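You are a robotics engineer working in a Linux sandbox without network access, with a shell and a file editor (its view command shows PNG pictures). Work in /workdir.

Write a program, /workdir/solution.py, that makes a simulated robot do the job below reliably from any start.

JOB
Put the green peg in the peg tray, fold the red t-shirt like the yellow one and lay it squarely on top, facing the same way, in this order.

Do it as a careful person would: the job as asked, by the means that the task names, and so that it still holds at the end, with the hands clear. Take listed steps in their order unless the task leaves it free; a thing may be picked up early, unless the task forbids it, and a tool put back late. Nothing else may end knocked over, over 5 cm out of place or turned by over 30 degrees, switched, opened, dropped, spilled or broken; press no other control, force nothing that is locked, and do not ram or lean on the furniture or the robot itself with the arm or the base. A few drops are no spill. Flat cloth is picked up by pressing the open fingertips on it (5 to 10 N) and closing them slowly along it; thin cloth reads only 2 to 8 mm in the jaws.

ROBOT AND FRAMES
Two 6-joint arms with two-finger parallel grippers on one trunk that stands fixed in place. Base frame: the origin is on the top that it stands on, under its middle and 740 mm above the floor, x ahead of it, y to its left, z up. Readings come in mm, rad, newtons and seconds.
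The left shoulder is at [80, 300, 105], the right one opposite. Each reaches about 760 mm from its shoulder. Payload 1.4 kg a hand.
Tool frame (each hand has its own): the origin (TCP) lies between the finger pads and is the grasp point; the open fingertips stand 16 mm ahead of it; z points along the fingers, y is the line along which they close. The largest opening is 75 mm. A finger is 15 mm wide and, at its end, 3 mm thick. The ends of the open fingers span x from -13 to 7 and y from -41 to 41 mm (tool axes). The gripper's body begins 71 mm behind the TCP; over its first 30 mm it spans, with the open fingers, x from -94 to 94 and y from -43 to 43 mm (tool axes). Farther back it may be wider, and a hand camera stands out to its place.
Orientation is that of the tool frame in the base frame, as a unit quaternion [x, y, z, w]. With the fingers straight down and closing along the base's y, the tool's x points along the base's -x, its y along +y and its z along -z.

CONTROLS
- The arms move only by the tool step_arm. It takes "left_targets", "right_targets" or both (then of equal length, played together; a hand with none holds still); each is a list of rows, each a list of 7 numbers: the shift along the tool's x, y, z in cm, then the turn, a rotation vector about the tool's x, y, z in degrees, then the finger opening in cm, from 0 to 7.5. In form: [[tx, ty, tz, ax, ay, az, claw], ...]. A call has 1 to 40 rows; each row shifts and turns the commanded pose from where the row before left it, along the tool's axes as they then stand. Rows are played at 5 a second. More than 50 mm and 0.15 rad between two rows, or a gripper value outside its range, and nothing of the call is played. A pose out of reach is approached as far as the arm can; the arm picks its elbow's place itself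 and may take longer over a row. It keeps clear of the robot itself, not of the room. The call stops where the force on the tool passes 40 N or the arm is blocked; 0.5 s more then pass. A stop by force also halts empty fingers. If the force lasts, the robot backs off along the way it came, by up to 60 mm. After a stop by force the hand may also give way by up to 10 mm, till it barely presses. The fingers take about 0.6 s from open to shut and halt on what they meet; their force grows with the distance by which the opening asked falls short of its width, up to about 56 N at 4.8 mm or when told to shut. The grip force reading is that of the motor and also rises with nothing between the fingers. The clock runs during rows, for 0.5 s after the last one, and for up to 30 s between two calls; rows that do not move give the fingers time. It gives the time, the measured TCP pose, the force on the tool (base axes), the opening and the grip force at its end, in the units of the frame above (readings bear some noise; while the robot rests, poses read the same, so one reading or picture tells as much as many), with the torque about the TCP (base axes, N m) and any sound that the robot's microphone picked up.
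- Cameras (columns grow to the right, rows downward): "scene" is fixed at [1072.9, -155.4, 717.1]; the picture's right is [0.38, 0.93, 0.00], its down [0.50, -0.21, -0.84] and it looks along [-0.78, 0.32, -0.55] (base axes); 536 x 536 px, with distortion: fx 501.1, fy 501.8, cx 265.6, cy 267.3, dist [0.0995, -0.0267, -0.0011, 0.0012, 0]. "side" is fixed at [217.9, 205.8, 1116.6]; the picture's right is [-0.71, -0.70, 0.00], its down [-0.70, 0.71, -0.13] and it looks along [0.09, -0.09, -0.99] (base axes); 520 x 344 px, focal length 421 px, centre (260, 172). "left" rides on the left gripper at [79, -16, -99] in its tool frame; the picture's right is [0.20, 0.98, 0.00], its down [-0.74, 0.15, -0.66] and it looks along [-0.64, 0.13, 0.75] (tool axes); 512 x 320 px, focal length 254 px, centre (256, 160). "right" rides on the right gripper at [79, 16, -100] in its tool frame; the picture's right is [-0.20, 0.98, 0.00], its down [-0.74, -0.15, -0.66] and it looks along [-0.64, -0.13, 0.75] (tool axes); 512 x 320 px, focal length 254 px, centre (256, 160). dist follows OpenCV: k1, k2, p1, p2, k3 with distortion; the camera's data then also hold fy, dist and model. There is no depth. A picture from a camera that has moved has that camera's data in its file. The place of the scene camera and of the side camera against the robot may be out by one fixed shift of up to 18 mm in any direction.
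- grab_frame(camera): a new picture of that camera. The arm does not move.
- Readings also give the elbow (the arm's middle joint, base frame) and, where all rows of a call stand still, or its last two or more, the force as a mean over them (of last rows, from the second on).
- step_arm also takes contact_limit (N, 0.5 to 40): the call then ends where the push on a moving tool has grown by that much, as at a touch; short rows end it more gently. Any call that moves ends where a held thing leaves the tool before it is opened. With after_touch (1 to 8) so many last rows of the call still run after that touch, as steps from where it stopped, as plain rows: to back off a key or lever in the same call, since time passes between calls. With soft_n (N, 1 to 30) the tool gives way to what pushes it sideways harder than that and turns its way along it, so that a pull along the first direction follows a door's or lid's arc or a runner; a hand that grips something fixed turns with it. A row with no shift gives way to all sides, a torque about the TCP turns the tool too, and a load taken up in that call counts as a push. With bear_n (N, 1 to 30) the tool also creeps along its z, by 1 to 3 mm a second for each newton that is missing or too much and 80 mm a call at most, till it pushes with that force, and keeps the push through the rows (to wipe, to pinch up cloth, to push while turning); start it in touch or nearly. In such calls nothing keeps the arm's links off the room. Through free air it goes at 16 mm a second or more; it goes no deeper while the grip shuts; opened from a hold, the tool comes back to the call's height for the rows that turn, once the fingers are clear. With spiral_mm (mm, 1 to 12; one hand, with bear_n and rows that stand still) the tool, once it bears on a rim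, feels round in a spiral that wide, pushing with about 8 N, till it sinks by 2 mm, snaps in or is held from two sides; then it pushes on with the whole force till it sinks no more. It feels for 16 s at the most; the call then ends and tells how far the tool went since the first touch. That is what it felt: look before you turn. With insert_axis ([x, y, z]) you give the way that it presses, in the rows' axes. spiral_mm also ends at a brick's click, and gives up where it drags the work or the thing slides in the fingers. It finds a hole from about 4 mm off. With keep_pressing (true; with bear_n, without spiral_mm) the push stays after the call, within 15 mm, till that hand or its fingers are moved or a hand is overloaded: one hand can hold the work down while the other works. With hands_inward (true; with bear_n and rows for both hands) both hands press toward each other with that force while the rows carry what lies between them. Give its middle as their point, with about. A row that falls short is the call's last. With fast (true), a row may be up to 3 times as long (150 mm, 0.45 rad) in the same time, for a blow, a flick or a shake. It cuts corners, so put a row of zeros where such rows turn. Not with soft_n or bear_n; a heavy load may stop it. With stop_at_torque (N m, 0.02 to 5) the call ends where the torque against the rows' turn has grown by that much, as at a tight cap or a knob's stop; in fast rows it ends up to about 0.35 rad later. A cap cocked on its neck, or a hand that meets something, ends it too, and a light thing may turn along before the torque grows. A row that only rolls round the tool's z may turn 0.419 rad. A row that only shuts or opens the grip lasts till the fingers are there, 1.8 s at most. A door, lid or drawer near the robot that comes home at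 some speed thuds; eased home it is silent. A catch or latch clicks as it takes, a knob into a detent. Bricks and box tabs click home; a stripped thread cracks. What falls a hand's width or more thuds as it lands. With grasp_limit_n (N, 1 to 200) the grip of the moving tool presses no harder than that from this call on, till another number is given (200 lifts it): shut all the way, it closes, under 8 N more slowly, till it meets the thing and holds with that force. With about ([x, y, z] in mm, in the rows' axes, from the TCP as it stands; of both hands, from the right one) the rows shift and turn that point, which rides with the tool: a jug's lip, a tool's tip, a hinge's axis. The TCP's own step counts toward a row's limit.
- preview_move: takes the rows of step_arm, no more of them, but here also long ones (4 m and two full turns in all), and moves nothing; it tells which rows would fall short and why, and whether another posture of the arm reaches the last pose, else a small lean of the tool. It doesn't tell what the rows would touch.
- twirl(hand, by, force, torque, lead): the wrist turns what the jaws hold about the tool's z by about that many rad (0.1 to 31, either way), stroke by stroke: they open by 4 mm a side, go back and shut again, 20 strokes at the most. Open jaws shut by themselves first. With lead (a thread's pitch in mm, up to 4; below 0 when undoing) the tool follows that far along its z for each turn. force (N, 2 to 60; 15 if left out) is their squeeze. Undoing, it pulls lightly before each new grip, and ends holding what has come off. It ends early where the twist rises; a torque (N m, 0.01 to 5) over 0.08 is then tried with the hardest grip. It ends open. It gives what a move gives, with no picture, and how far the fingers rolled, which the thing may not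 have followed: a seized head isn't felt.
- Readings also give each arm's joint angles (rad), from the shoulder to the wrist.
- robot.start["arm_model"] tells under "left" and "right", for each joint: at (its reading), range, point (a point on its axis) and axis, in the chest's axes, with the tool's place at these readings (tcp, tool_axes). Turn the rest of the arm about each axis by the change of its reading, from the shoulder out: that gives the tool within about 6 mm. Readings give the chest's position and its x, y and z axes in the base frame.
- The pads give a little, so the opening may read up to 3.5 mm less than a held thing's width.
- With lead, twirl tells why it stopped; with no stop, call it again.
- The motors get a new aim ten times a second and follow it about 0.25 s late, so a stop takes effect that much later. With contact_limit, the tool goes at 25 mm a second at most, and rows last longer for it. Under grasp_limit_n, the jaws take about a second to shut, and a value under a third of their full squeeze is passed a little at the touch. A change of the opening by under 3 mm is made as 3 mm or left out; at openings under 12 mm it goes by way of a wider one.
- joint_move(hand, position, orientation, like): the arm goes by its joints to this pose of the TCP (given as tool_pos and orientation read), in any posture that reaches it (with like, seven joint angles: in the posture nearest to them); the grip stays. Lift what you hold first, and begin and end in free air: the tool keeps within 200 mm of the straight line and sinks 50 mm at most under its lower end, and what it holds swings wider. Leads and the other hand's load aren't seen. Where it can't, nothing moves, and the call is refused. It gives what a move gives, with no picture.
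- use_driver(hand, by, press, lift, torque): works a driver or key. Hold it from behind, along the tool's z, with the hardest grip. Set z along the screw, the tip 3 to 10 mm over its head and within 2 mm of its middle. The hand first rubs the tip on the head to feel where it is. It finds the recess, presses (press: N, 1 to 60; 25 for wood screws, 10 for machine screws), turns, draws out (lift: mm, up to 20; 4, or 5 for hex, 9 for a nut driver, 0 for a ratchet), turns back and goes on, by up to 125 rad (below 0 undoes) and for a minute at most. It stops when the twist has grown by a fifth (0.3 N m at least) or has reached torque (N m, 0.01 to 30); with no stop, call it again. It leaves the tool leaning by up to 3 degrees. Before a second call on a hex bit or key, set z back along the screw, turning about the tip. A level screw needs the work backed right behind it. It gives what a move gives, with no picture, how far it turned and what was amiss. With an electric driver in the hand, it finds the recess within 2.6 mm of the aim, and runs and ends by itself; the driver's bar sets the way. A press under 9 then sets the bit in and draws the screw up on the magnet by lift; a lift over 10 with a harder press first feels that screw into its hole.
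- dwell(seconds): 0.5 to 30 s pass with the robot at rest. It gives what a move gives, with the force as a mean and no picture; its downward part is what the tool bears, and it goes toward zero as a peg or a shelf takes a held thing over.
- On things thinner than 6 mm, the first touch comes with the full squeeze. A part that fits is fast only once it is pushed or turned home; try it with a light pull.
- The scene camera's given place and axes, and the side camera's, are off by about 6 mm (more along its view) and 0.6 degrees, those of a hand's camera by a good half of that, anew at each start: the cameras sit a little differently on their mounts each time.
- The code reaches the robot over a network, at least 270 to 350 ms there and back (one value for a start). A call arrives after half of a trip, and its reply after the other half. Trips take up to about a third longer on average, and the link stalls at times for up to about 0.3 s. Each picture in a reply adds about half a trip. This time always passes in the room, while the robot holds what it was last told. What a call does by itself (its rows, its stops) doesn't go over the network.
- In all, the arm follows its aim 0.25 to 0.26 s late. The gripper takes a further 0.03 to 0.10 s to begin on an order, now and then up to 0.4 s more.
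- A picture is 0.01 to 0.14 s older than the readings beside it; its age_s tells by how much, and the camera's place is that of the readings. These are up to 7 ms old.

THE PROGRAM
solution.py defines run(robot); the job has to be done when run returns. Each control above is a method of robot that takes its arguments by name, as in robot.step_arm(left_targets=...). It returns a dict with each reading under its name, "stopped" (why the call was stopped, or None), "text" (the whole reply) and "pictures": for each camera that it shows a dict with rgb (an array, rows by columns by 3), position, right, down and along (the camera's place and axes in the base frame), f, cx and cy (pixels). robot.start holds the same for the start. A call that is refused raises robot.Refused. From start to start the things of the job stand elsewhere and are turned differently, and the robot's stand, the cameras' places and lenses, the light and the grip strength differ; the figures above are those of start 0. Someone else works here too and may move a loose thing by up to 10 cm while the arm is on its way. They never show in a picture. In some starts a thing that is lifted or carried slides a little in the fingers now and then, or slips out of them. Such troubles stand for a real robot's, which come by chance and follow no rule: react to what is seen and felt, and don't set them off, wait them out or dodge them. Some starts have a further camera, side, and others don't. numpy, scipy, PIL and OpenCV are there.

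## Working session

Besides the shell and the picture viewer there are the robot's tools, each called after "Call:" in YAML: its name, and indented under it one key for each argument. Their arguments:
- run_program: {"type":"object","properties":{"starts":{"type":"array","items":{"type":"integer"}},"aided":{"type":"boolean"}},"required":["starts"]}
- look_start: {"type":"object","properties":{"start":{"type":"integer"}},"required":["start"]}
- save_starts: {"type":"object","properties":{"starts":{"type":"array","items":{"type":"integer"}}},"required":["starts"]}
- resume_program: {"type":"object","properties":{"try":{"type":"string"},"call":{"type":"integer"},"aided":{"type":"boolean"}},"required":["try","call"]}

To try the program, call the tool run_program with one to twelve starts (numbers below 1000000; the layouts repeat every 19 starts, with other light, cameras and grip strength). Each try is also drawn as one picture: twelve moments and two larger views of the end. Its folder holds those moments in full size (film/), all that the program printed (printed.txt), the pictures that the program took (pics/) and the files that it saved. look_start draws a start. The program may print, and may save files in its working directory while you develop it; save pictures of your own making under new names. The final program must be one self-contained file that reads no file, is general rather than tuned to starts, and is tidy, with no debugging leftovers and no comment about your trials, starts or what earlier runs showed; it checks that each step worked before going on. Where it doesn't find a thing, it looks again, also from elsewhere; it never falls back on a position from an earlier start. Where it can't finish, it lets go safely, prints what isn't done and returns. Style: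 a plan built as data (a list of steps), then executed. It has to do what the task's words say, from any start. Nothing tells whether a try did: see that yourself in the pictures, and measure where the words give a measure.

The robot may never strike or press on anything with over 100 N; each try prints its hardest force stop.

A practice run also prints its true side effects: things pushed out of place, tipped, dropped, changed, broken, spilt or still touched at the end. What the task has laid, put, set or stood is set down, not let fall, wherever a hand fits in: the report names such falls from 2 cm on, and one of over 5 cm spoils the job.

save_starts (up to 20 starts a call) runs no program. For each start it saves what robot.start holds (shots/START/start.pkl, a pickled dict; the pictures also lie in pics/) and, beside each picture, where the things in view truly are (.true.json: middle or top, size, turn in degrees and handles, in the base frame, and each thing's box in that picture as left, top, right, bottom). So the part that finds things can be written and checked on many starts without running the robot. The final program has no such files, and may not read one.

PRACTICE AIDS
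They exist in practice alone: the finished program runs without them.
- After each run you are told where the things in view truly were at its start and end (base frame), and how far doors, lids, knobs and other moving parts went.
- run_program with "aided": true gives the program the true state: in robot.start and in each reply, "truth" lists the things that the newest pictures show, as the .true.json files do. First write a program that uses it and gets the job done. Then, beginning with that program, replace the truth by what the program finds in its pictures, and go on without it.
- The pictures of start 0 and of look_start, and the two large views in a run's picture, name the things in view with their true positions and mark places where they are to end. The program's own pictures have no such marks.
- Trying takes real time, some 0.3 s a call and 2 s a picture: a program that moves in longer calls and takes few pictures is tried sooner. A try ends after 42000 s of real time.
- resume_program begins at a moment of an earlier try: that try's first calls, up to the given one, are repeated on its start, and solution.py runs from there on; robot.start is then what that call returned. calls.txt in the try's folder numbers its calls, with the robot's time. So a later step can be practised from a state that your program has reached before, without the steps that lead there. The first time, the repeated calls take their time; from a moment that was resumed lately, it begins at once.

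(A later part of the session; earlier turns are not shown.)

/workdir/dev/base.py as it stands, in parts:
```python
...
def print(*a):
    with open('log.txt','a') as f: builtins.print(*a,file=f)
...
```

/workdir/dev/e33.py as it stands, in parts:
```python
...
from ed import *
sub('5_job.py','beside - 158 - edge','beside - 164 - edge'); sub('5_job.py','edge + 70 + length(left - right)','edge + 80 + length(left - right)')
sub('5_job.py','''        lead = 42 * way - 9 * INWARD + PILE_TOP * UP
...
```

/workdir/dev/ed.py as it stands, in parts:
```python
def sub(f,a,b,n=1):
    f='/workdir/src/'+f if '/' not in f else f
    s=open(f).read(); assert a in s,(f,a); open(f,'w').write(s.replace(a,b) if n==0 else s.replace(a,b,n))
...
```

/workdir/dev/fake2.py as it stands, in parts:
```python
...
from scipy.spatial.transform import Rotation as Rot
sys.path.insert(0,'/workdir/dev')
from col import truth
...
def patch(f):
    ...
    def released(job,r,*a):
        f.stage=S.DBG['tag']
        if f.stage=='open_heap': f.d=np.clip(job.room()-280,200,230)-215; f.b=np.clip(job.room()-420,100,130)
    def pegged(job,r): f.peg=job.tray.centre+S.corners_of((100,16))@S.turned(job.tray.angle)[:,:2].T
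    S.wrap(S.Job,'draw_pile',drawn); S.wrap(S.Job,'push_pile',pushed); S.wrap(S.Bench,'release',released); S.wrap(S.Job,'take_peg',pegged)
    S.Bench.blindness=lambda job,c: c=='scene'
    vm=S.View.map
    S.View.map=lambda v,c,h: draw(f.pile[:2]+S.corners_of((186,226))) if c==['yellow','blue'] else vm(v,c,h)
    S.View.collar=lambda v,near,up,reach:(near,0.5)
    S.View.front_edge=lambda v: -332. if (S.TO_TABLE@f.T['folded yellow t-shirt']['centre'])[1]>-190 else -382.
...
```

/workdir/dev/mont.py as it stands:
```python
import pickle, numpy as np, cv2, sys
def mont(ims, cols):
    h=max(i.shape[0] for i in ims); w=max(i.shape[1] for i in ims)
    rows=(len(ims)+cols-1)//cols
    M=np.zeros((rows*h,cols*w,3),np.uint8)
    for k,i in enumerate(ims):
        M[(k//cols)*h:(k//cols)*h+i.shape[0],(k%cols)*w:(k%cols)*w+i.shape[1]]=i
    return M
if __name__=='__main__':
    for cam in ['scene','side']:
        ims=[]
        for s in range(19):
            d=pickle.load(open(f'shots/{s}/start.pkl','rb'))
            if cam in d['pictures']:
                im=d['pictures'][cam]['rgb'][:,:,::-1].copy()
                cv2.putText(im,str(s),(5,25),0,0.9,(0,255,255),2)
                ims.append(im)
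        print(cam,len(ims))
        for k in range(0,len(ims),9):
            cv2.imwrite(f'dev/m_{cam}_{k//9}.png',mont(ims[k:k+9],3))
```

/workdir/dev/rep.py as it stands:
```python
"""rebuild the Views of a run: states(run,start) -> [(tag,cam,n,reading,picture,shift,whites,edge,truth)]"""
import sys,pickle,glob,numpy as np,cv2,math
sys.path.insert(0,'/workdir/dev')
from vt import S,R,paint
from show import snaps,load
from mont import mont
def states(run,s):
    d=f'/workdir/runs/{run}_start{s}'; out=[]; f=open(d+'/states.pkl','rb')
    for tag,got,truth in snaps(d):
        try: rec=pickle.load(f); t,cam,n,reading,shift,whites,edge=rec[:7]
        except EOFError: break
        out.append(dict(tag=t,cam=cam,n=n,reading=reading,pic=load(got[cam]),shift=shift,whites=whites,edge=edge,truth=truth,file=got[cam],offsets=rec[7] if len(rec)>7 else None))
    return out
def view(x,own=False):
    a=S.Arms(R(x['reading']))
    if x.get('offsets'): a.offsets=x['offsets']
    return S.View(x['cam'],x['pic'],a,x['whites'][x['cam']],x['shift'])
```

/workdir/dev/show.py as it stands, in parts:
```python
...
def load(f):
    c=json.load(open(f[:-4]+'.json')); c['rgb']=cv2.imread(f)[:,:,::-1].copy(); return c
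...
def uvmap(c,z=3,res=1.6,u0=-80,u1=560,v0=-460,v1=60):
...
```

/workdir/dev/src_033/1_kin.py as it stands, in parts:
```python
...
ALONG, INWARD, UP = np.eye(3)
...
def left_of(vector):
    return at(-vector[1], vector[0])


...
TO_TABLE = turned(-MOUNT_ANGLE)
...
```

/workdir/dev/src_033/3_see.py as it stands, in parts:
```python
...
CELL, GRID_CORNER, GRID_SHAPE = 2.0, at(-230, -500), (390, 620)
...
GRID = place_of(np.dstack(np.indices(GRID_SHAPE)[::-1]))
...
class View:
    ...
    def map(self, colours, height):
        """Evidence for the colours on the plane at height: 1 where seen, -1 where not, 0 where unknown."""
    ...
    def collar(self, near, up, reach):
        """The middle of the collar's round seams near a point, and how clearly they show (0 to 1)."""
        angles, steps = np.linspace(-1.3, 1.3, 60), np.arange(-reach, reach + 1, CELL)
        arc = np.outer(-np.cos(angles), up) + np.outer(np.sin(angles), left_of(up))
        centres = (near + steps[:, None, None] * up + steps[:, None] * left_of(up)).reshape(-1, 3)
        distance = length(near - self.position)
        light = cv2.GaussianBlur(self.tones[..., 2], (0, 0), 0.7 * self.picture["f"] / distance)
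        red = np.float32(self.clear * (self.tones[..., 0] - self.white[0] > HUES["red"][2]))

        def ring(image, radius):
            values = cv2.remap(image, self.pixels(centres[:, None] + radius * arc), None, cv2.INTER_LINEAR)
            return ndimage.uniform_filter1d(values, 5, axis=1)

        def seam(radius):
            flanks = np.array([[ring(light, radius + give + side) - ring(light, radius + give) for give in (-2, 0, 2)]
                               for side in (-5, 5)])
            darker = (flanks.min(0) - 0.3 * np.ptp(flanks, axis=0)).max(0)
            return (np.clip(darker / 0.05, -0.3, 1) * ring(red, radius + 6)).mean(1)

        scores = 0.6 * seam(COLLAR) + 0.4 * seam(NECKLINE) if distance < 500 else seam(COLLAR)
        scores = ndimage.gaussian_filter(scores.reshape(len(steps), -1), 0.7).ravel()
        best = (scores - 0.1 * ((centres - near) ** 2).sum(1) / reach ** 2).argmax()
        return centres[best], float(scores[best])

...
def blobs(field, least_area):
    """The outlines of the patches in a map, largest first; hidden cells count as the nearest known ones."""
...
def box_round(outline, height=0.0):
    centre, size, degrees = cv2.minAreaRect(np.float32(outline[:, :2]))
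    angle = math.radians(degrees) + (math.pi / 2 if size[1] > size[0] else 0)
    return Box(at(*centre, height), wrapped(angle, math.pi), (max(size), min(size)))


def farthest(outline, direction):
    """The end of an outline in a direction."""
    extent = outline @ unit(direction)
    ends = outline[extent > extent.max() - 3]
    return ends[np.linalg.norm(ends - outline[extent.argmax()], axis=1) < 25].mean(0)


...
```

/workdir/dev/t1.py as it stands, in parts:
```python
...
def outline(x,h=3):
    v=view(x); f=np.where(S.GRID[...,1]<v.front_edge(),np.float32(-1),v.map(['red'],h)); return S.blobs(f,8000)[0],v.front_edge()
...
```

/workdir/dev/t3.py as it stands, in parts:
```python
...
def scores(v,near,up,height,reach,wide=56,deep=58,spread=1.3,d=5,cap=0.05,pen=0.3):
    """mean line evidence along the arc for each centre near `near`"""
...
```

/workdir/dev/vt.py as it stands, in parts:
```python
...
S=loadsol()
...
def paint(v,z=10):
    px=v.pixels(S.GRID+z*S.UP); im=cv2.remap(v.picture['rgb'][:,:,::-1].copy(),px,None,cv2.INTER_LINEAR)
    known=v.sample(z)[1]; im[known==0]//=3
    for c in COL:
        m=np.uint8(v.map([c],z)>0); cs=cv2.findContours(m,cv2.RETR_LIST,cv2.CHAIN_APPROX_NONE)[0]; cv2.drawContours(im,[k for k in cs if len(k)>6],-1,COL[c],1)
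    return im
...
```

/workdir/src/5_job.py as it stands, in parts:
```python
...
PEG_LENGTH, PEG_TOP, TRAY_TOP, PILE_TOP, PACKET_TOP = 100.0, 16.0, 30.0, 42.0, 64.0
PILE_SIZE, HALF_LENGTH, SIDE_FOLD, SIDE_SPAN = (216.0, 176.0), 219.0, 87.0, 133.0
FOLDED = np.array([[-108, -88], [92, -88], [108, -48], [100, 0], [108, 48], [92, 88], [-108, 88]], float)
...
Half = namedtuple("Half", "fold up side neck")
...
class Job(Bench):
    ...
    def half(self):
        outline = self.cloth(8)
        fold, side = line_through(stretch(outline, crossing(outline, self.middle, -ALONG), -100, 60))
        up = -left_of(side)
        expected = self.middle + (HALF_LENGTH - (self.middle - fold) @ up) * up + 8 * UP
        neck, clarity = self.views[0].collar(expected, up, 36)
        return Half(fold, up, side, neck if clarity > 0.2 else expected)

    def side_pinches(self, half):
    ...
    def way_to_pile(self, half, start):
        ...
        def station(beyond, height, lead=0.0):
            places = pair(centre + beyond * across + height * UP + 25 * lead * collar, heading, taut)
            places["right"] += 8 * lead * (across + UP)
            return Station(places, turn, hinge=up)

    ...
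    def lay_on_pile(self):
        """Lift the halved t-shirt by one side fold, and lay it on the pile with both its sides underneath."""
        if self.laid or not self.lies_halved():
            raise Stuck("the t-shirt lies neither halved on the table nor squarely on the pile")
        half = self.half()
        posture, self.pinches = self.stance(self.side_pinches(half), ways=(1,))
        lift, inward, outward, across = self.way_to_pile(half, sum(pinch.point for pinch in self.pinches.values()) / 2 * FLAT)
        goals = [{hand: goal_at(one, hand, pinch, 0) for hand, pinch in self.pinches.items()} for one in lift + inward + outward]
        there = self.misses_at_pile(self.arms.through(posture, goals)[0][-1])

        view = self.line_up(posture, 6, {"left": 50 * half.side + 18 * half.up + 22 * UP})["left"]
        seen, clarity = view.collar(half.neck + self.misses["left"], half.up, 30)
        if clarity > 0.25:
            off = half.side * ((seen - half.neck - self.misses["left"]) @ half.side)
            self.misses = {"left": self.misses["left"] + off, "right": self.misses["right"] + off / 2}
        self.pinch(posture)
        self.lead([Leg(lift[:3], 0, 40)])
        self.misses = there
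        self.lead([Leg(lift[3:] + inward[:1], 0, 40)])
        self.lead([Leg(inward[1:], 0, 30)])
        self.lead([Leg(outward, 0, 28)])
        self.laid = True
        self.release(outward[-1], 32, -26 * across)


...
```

```bash
cd /workdir; cat > dev/e34.py <<'EOF'
import sys; sys.path.insert(0,'/workdir/dev')
from ed import *
sub('3_see.py','''        angles, steps = np.linspace(-1.3, 1.3, 60), np.arange(-reach, reach + 1, CELL)
''','''        angles, steps, depths = np.linspace(-1.3, 1.3, 60), np.arange(-reach, reach + 1, CELL), np.arange(-14, 15, CELL)
''')
sub('3_see.py','near + steps[:, None, None] * up +','near + depths[:, None, None] * up +')
sub('3_see.py','scores.reshape(len(steps), -1)','scores.reshape(len(depths), -1)')
sub('3_see.py','''"""The middle of the collar's round seams near a point, and how clearly they show (0 to 1)."""''','''"""How far aside from a point the middle of the collar's round seams lies, and how clearly they show (0 to 1)."""''')
sub('3_see.py','return centres[best], float(scores[best])','return left_of(up) * ((centres[best] - near) @ left_of(up)), float(scores[best])')
sub('5_job.py','''        expected = self.middle + (HALF_LENGTH - (self.middle - fold) @ up) * up + 8 * UP
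        neck, clarity = self.views[0].collar(expected, up, 36)
        return Half(fold, up, side, neck if clarity > 0.2 else expected)
''','''        tip = farthest(outline[np.abs((outline - self.middle) @ side + 48) < 28], up - 0.25 * side)
        neck = self.middle + ((tip - self.middle) @ up - 8) * up + 8 * UP
        aside, clarity = self.views[0].collar(neck, up, 36)
        return Half(fold, up, side, neck + aside * (clarity > 0.2))
''')
sub('5_job.py','''        seen, clarity = view.collar(half.neck + self.misses["left"], half.up, 30)
        if clarity > 0.25:
            off = half.side * ((seen - half.neck - self.misses["left"]) @ half.side)
            self.misses = {"left": self.misses["left"] + off, "right": self.misses["right"] + off / 2}
''','''        aside, clarity = view.collar(half.neck + self.misses["left"], half.up, 30)
        if clarity > 0.25:
            self.misses = {"left": self.misses["left"] + aside, "right": self.misses["right"] + aside / 2}
''')
sub('5_job.py','219.0, 87.0, 133.0','219.0, 90.0, 133.0'); sub('5_job.py','25 * lead * collar','21 * lead * collar')
sub('/workdir/dev/fake2.py','reach:(near,0.5)','reach:(0*near,0.5)')
EOF
python3 dev/e34.py
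F='^\[\|^     \|hinge\|truth'; echo 432; grep -v "$F" runs/033_start432/log.txt | head -12 | cut -c1-200; echo 435; sed -n '/done? lay_on_pile True/,$p' runs/033_start435/log.txt | grep -v "$F" | head -14 | cut -c1-200; grep "pile \[" runs/033_start435/log.txt | head -3; echo 436;  grep -v "^\[\|^     \|hinge" runs/033_start436/log.txt | cut -c1-190 | head -48
```

```text
432
VARIANT 14 ['scene']
   wrist left [ 1.2 -0.6  2.6]
   wrist right [-2.3  0.8  0.3]
   blind scene -1.038
   box ('brown', 'blue', 'green') None
   SETBACK done nothing brown of the right size is in view
   box ('brown', 'blue', 'green') None
   SETBACK done nothing brown of the right size is in view
   box ('brown', 'blue', 'green') None
   SETBACK done nothing brown of the right size is in view
   box ('brown', 'blue', 'green') None
   SETBACK done nothing brown of the right size is in view
435
   done? lay_on_pile True
   pile [ 408. -222.   39.] 85 true [([410, -226, 31], 84.0), ([428, -228, 10], 82.0)]
   done? return_pile False
== return_pile call 89
   touch {'left': array([ 267.4, -223.1,   -0. ])}
   SLAB [('yellow', [443, -220, 31], 99.0), ('blue', [449, -218, 10], 95.0)]
   pile [ 408. -222.   39.] 85 true [([443, -220, 31], 99.0), ([449, -218, 10], 95.0)]
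   done? return_pile False
== return_pile call 99
   touch {'left': array([ 267.4, -223.1,   -0. ])}
   SLAB [('yellow', [444, -221, 31], 99.0), ('blue', [449, -218, 10], 95.0)]
   pile [ 408. -222.   39.] 85 true [([444, -221, 31], 99.0), ([449, -218, 10], 95.0)]
   done? return_pile False
== return_pile call 109
   pile [ 446. -214.   39.] 85 true [([457, -217, 31], 84.0), ([459, -218, 10], 81.0)]
   pile [ 452. -212.   39.] 85 true [([457, -217, 31], 84.0), ([459, -218, 10], 81.0)]
   pile [ 452. -212.   39.] 85 true [([457, -217, 31], 84.0), ([459, -218, 10], 81.0)]
436
VARIANT 18 ['scene']
   wrist left [1.2 0.1 3.2]
   wrist right [ 1.7 -1.8  1.4]
   truth [[382, -181, 1], [316, -192, 1], [275, -199, 5], [460, -161, 1]] neck [262, -153, 1] open 0.24 top 73.0
   blind scene -1.046
   truth [[382, -181, 1], [316, -192, 1], [275, -199, 5], [460, -161, 1]] neck [262, -153, 1] open 0.24 top 73.0
   box ('brown', 'blue', 'green') Box(centre=array([688.,  64.,  30.]), angle=np.float64(-0.6465880821120108), size=(175.28338623046875, 99.94075775146484))
   pile [ 594. -218.   39.] 93 true [([583, -216, 31], 92.0), ([579, -218, 10], 90.0)]
   done? put_peg False
== put_peg call 7
   box ['green'] Box(centre=array([ 144., -118.,   12.]), angle=np.float64(-0.4810612353499268), size=(113.3969497680664, 19.923809051513672))
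   again ['green'] (array([ -8., -12.,   0.]), -2)
   again ['green'] (array([0., 0., 0.]), 0)
   again ('brown', 'blue') (array([-12.,  -8.,   0.]), 0)
   truth [[382, -181, 1], [316, -192, 1], [275, -199, 5], [460, -161, 1]] neck [262, -153, 1] open 0.24 top 73.0
   box ('brown', 'blue', 'green') Box(centre=array([676.,  52.,  30.]), angle=np.float64(-0.645725151339798), size=(175.3020477294922, 99.9708251953125))
   pile [ 582. -230.   39.] 93 true [([583, -216, 31], 92.0), ([579, -218, 10], 90.0)]
   done? put_peg True
   pile [ 582. -230.   39.] 93 true [([583, -216, 31], 92.0), ([579, -218, 10], 90.0)]
   done? make_room True
   done? open_heap False
== open_heap call 22
   miss right [ 248.5 -129.6    1. ] -> [ 14.6 -17.    0. ]
   miss left [ 451.6 -224.2    1. ] -> [11.6 -1.9  0. ]
   pinch {'right': (array([ 248.5, -129.6,    1. ]), 155), 'left': (array([ 451.6, -224.2,    1. ]), 65)} misses {'left': array([11.6, -1.9,  0. ]), 'right': array([ 14.6, -17. ,   0. ])}
   pinched [2.3, 3.7] deeper [0, 0]
   truth [[344, -200, 2], [431, -356, 12], [114, -383, 9], [268, -237, 4]] neck [107, -146, 8] open 0.57 top 39.0
   done? open_heap True
   done? spread False
== spread call 33
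   miss right [ 398.5 -320.5    3. ] -> [15.7 -3.1  0. ]
   miss left [306.2 -61.3   2. ] -> [ 15.8 -21.6   0. ]
   pinch {'right': (array([ 398.5, -320.5,    3. ]), 111), 'left': (array([306.2, -61.3,   2. ]), 21)} misses {'left': array([ 15.8, -21.6,   0. ]), 'right': array([15.7, -3.1,  0. ])}
   pinched [3.2, 6.4] deeper [0, 0]
   truth [[384, -172, 10], [100, -104, 8], [189, -353, 9], [483, -243, 31]] neck [402, -301, 17] open 0.57 top 40.0
   lie 262 -7 [ 467.4 -243.7    0. ]
   done? spread False
== spread call 44
   miss right [133.7 -77.5   3. ] -> [12.   1.8  0. ]
   miss left [375.5 -52.9   2. ] -> [ 10.3 -10.    0. ]
   pinch {'right': (array([133.7, -77.5,   3. ]), -175), 'left': (array([375.5, -52.9,   2. ]), -85)} misses {'left': array([ 10.3, -10. ,   0. ]), 'right': array([12. ,  1.8,  0. ])}
   pinched [6.0, 6.9] deeper [0, 0]
   truth [[361, -151, 13], [87, -127, 7], [180, -355, 7], [445, -233, 12]] neck [416, -285, 9] open 0.58 top 40.0
   lie 266 -6 [ 465.5 -234.6    0. ]
   done? spread False
== spread call 55
   miss right [116.3 -93.    3. ] -> [12.   3.9  0. ]
   miss left [365.3 -38.9   2. ] -> [ 10.1 -18.    0. ]
```

```bash
cd /workdir; cat > dev/s1.py <<'EOF'
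import sys; sys.path.insert(0,'/workdir/dev')
from rep import *
from show import uvmap
ims=[]
st=states('033','436')
xs=[x for x in st if x['cam']=='side' and x['tag'] in('open_heap','spread')][:2]
x0=[x for x in st if x['cam']=='side' and x['tag']=='put_peg'][-1]
for x in [x0]+xs:
    im,px=uvmap(x['pic'],z=5,res=1.7,u0=0,u1=780,v0=-440,v1=140); ims.append(np.uint8(np.clip(im*(170/np.percentile(im,80)),0,255)))
x=[x for x in st if x['cam']=='scene' and x['tag']=='put_peg'][0]; ims.append(cv2.resize(x['pic']['rgb'][:,:,::-1],None,fx=.63,fy=.63,interpolation=cv2.INTER_AREA))
st=states('033','432'); x=[x for x in st if x['cam']=='scene'][1]; ims.append(cv2.resize(x['pic']['rgb'][:,:,::-1],None,fx=.63,fy=.63,interpolation=cv2.INTER_AREA))
im=paint(view(x),30)[::-1][30:371,160:618].copy(); ims.append(im)
print(S.TO_TABLE@x['truth']['peg tray']['centre'],[S.box_round(o).size for o in S.blobs(view(x).map(S.TRAY_COLOURS,30)*(S.GRID[...,1]>-390),1500)])
cv2.imwrite('/workdir/dev/o.png',mont(ims,3))
EOF
python3 dev/s1.py
```

```text
[603.2  72.8  15. ] [(158.2161102294922, 127.18030548095703), (198.791015625, 92.22999572753906), (109.90460968017578, 32.05685043334961), (79.24628448486328, 35.500823974609375)]
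```

View /workdir/dev/o.png

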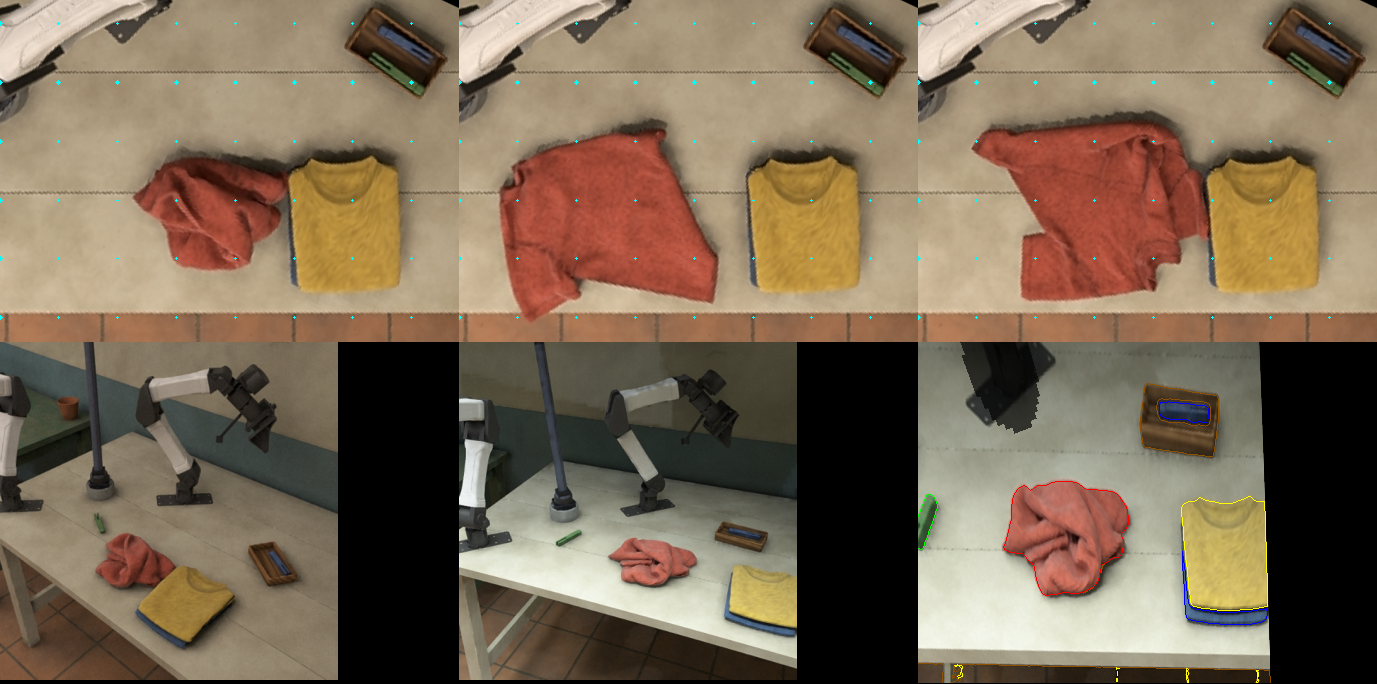

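```bash
cd /workdir; python3 - <<'EOF'
import pickle,glob,json,os,collections
D=collections.defaultdict(list); n=0; no=0
for f in glob.glob('shots/*/pics')+glob.glob('runs/*/pics'):
    s=int(f.split('/')[1].split('start')[-1].split('_')[0])
    if not os.path.exists(f+'/000_scene.json'): continue
    g=lambda c:[round(x) for x in json.load(open(f+f'/000_{c}.json'))['position']] if os.path.exists(f+f'/000_{c}.json') else None
    D[s]=(g('side'),g('scene'))
print(len(D),'without side',[s for s in D if D[s][0] is None])
for L in (0,8):
    for s in sorted(s for s in D if s%19==L)[:8]: print(L,s,D[s])
EOF
ls shots | wc -l
```

```text
179 without side []
0 0 ([218, 206, 1117], [1073, -155, 717])
0 19 ([286, 410, 1077], [905, 557, 788])
0 38 ([498, 344, 1085], [1089, -72, 728])
0 57 ([127, 574, 1372], [864, 426, 900])
0 76 ([231, 48, 1122], [813, 540, 875])
0 95 ([261, 114, 1127], [931, 603, 1221])
0 247 ([241, -100, 1460], [1112, 247, 1213])
0 1045 ([210, 62, 1120], [1062, 79, 790])
8 8 ([191, 37, 1120], [820, 364, 942])
8 27 ([342, 375, 1082], [1312, -189, 990])
8 84 ([358, 269, 1110], [955, 186, 888])
8 103 ([273, 125, 1128], [1012, 372, 771])
8 141 ([79, 520, 1375], [923, 302, 888])
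8 255 ([313, 150, 1128], [227, -553, 884])
8 407 ([281, 116, 1129], [1061, 297, 1233])
8 426 ([258, 61, 1128], [879, 370, 898])
91
```

```bash
cd /workdir && ls && ls src dev | head -150 && wc -l src/*.py && cat src/mk.sh
```

```text
dev
log.txt
pics
runs
shots
solution.py
src
start0
dev:
along.py
balls.pkl
base.py
blue.py
bstats.py
cfg.py
chk1.py
col.pkl
col.py
colv.py
cues.py
e1.py
e2.py
e3.py
e32.py
e33.py
e34.py
e4.py
ed.py
endv.py
facing.py
fake.py
fake2.py
fin.py
fin2.py
fit2.py
fit3.py
fit4.py
fitcol.py
fitj.py
hang.py
kin.py
last.py
laypath.py
laypinch.py
linetab.py
m_scene_0.png
m_scene_1.png
m_scene_2.png
m_side_0.png
m_side_1.png
m_side_2.png
misstab.py
mk.sh
mont.py
mot0.py
o.png
o0.png
o1.png
o2.png
o5.png
opt0.py
ortho.py
pinchstats.py
pre.py
r10.py
r11.py
r12.py
r13.py
r14.py
r15.py
r16.py
r17.py
r19.py
r20.py
r21.py
r23.py
r25.py
r27.py
r28.py
r29.py
r31.py
r33.py
rep.py
s1.py
seq.py
show.py
slip.py
sol_019.py
src_011
src_012
src_013
src_014
src_015
src_016
src_017
src_019
src_020
src_021
src_022
src_023
src_024
src_026
src_031
src_032
src_033
t1.py
t10.py
t11.py
t12.py
t13.py
t14.py
t15.py
t16.py
t17.py
t18.py
t19.py
t2.py
t20.py
t21.py
t22.py
t23.py
t24.py
t3.py
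t32.txt
t4.py
t5.py
t6.py
t7.py
t8.py
t9.py
tilt.py
tilt2.py
tilt3.py
tilt4.py
tips.py
tr.py
tr2.py
vt.py

src:
1_kin.py
2_arms.py
3_see.py
4_work.py
5_job.py
dbg.py
mk.sh
run.py
  209 src/1_kin.py
  196 src/2_arms.py
  248 src/3_see.py
  240 src/4_work.py
  419 src/5_job.py
   90 src/dbg.py
    4 src/run.py
 1406 total
#!/bin/sh
cd /workdir; cat src/[0-9]_*.py "$@" > solution.py
```

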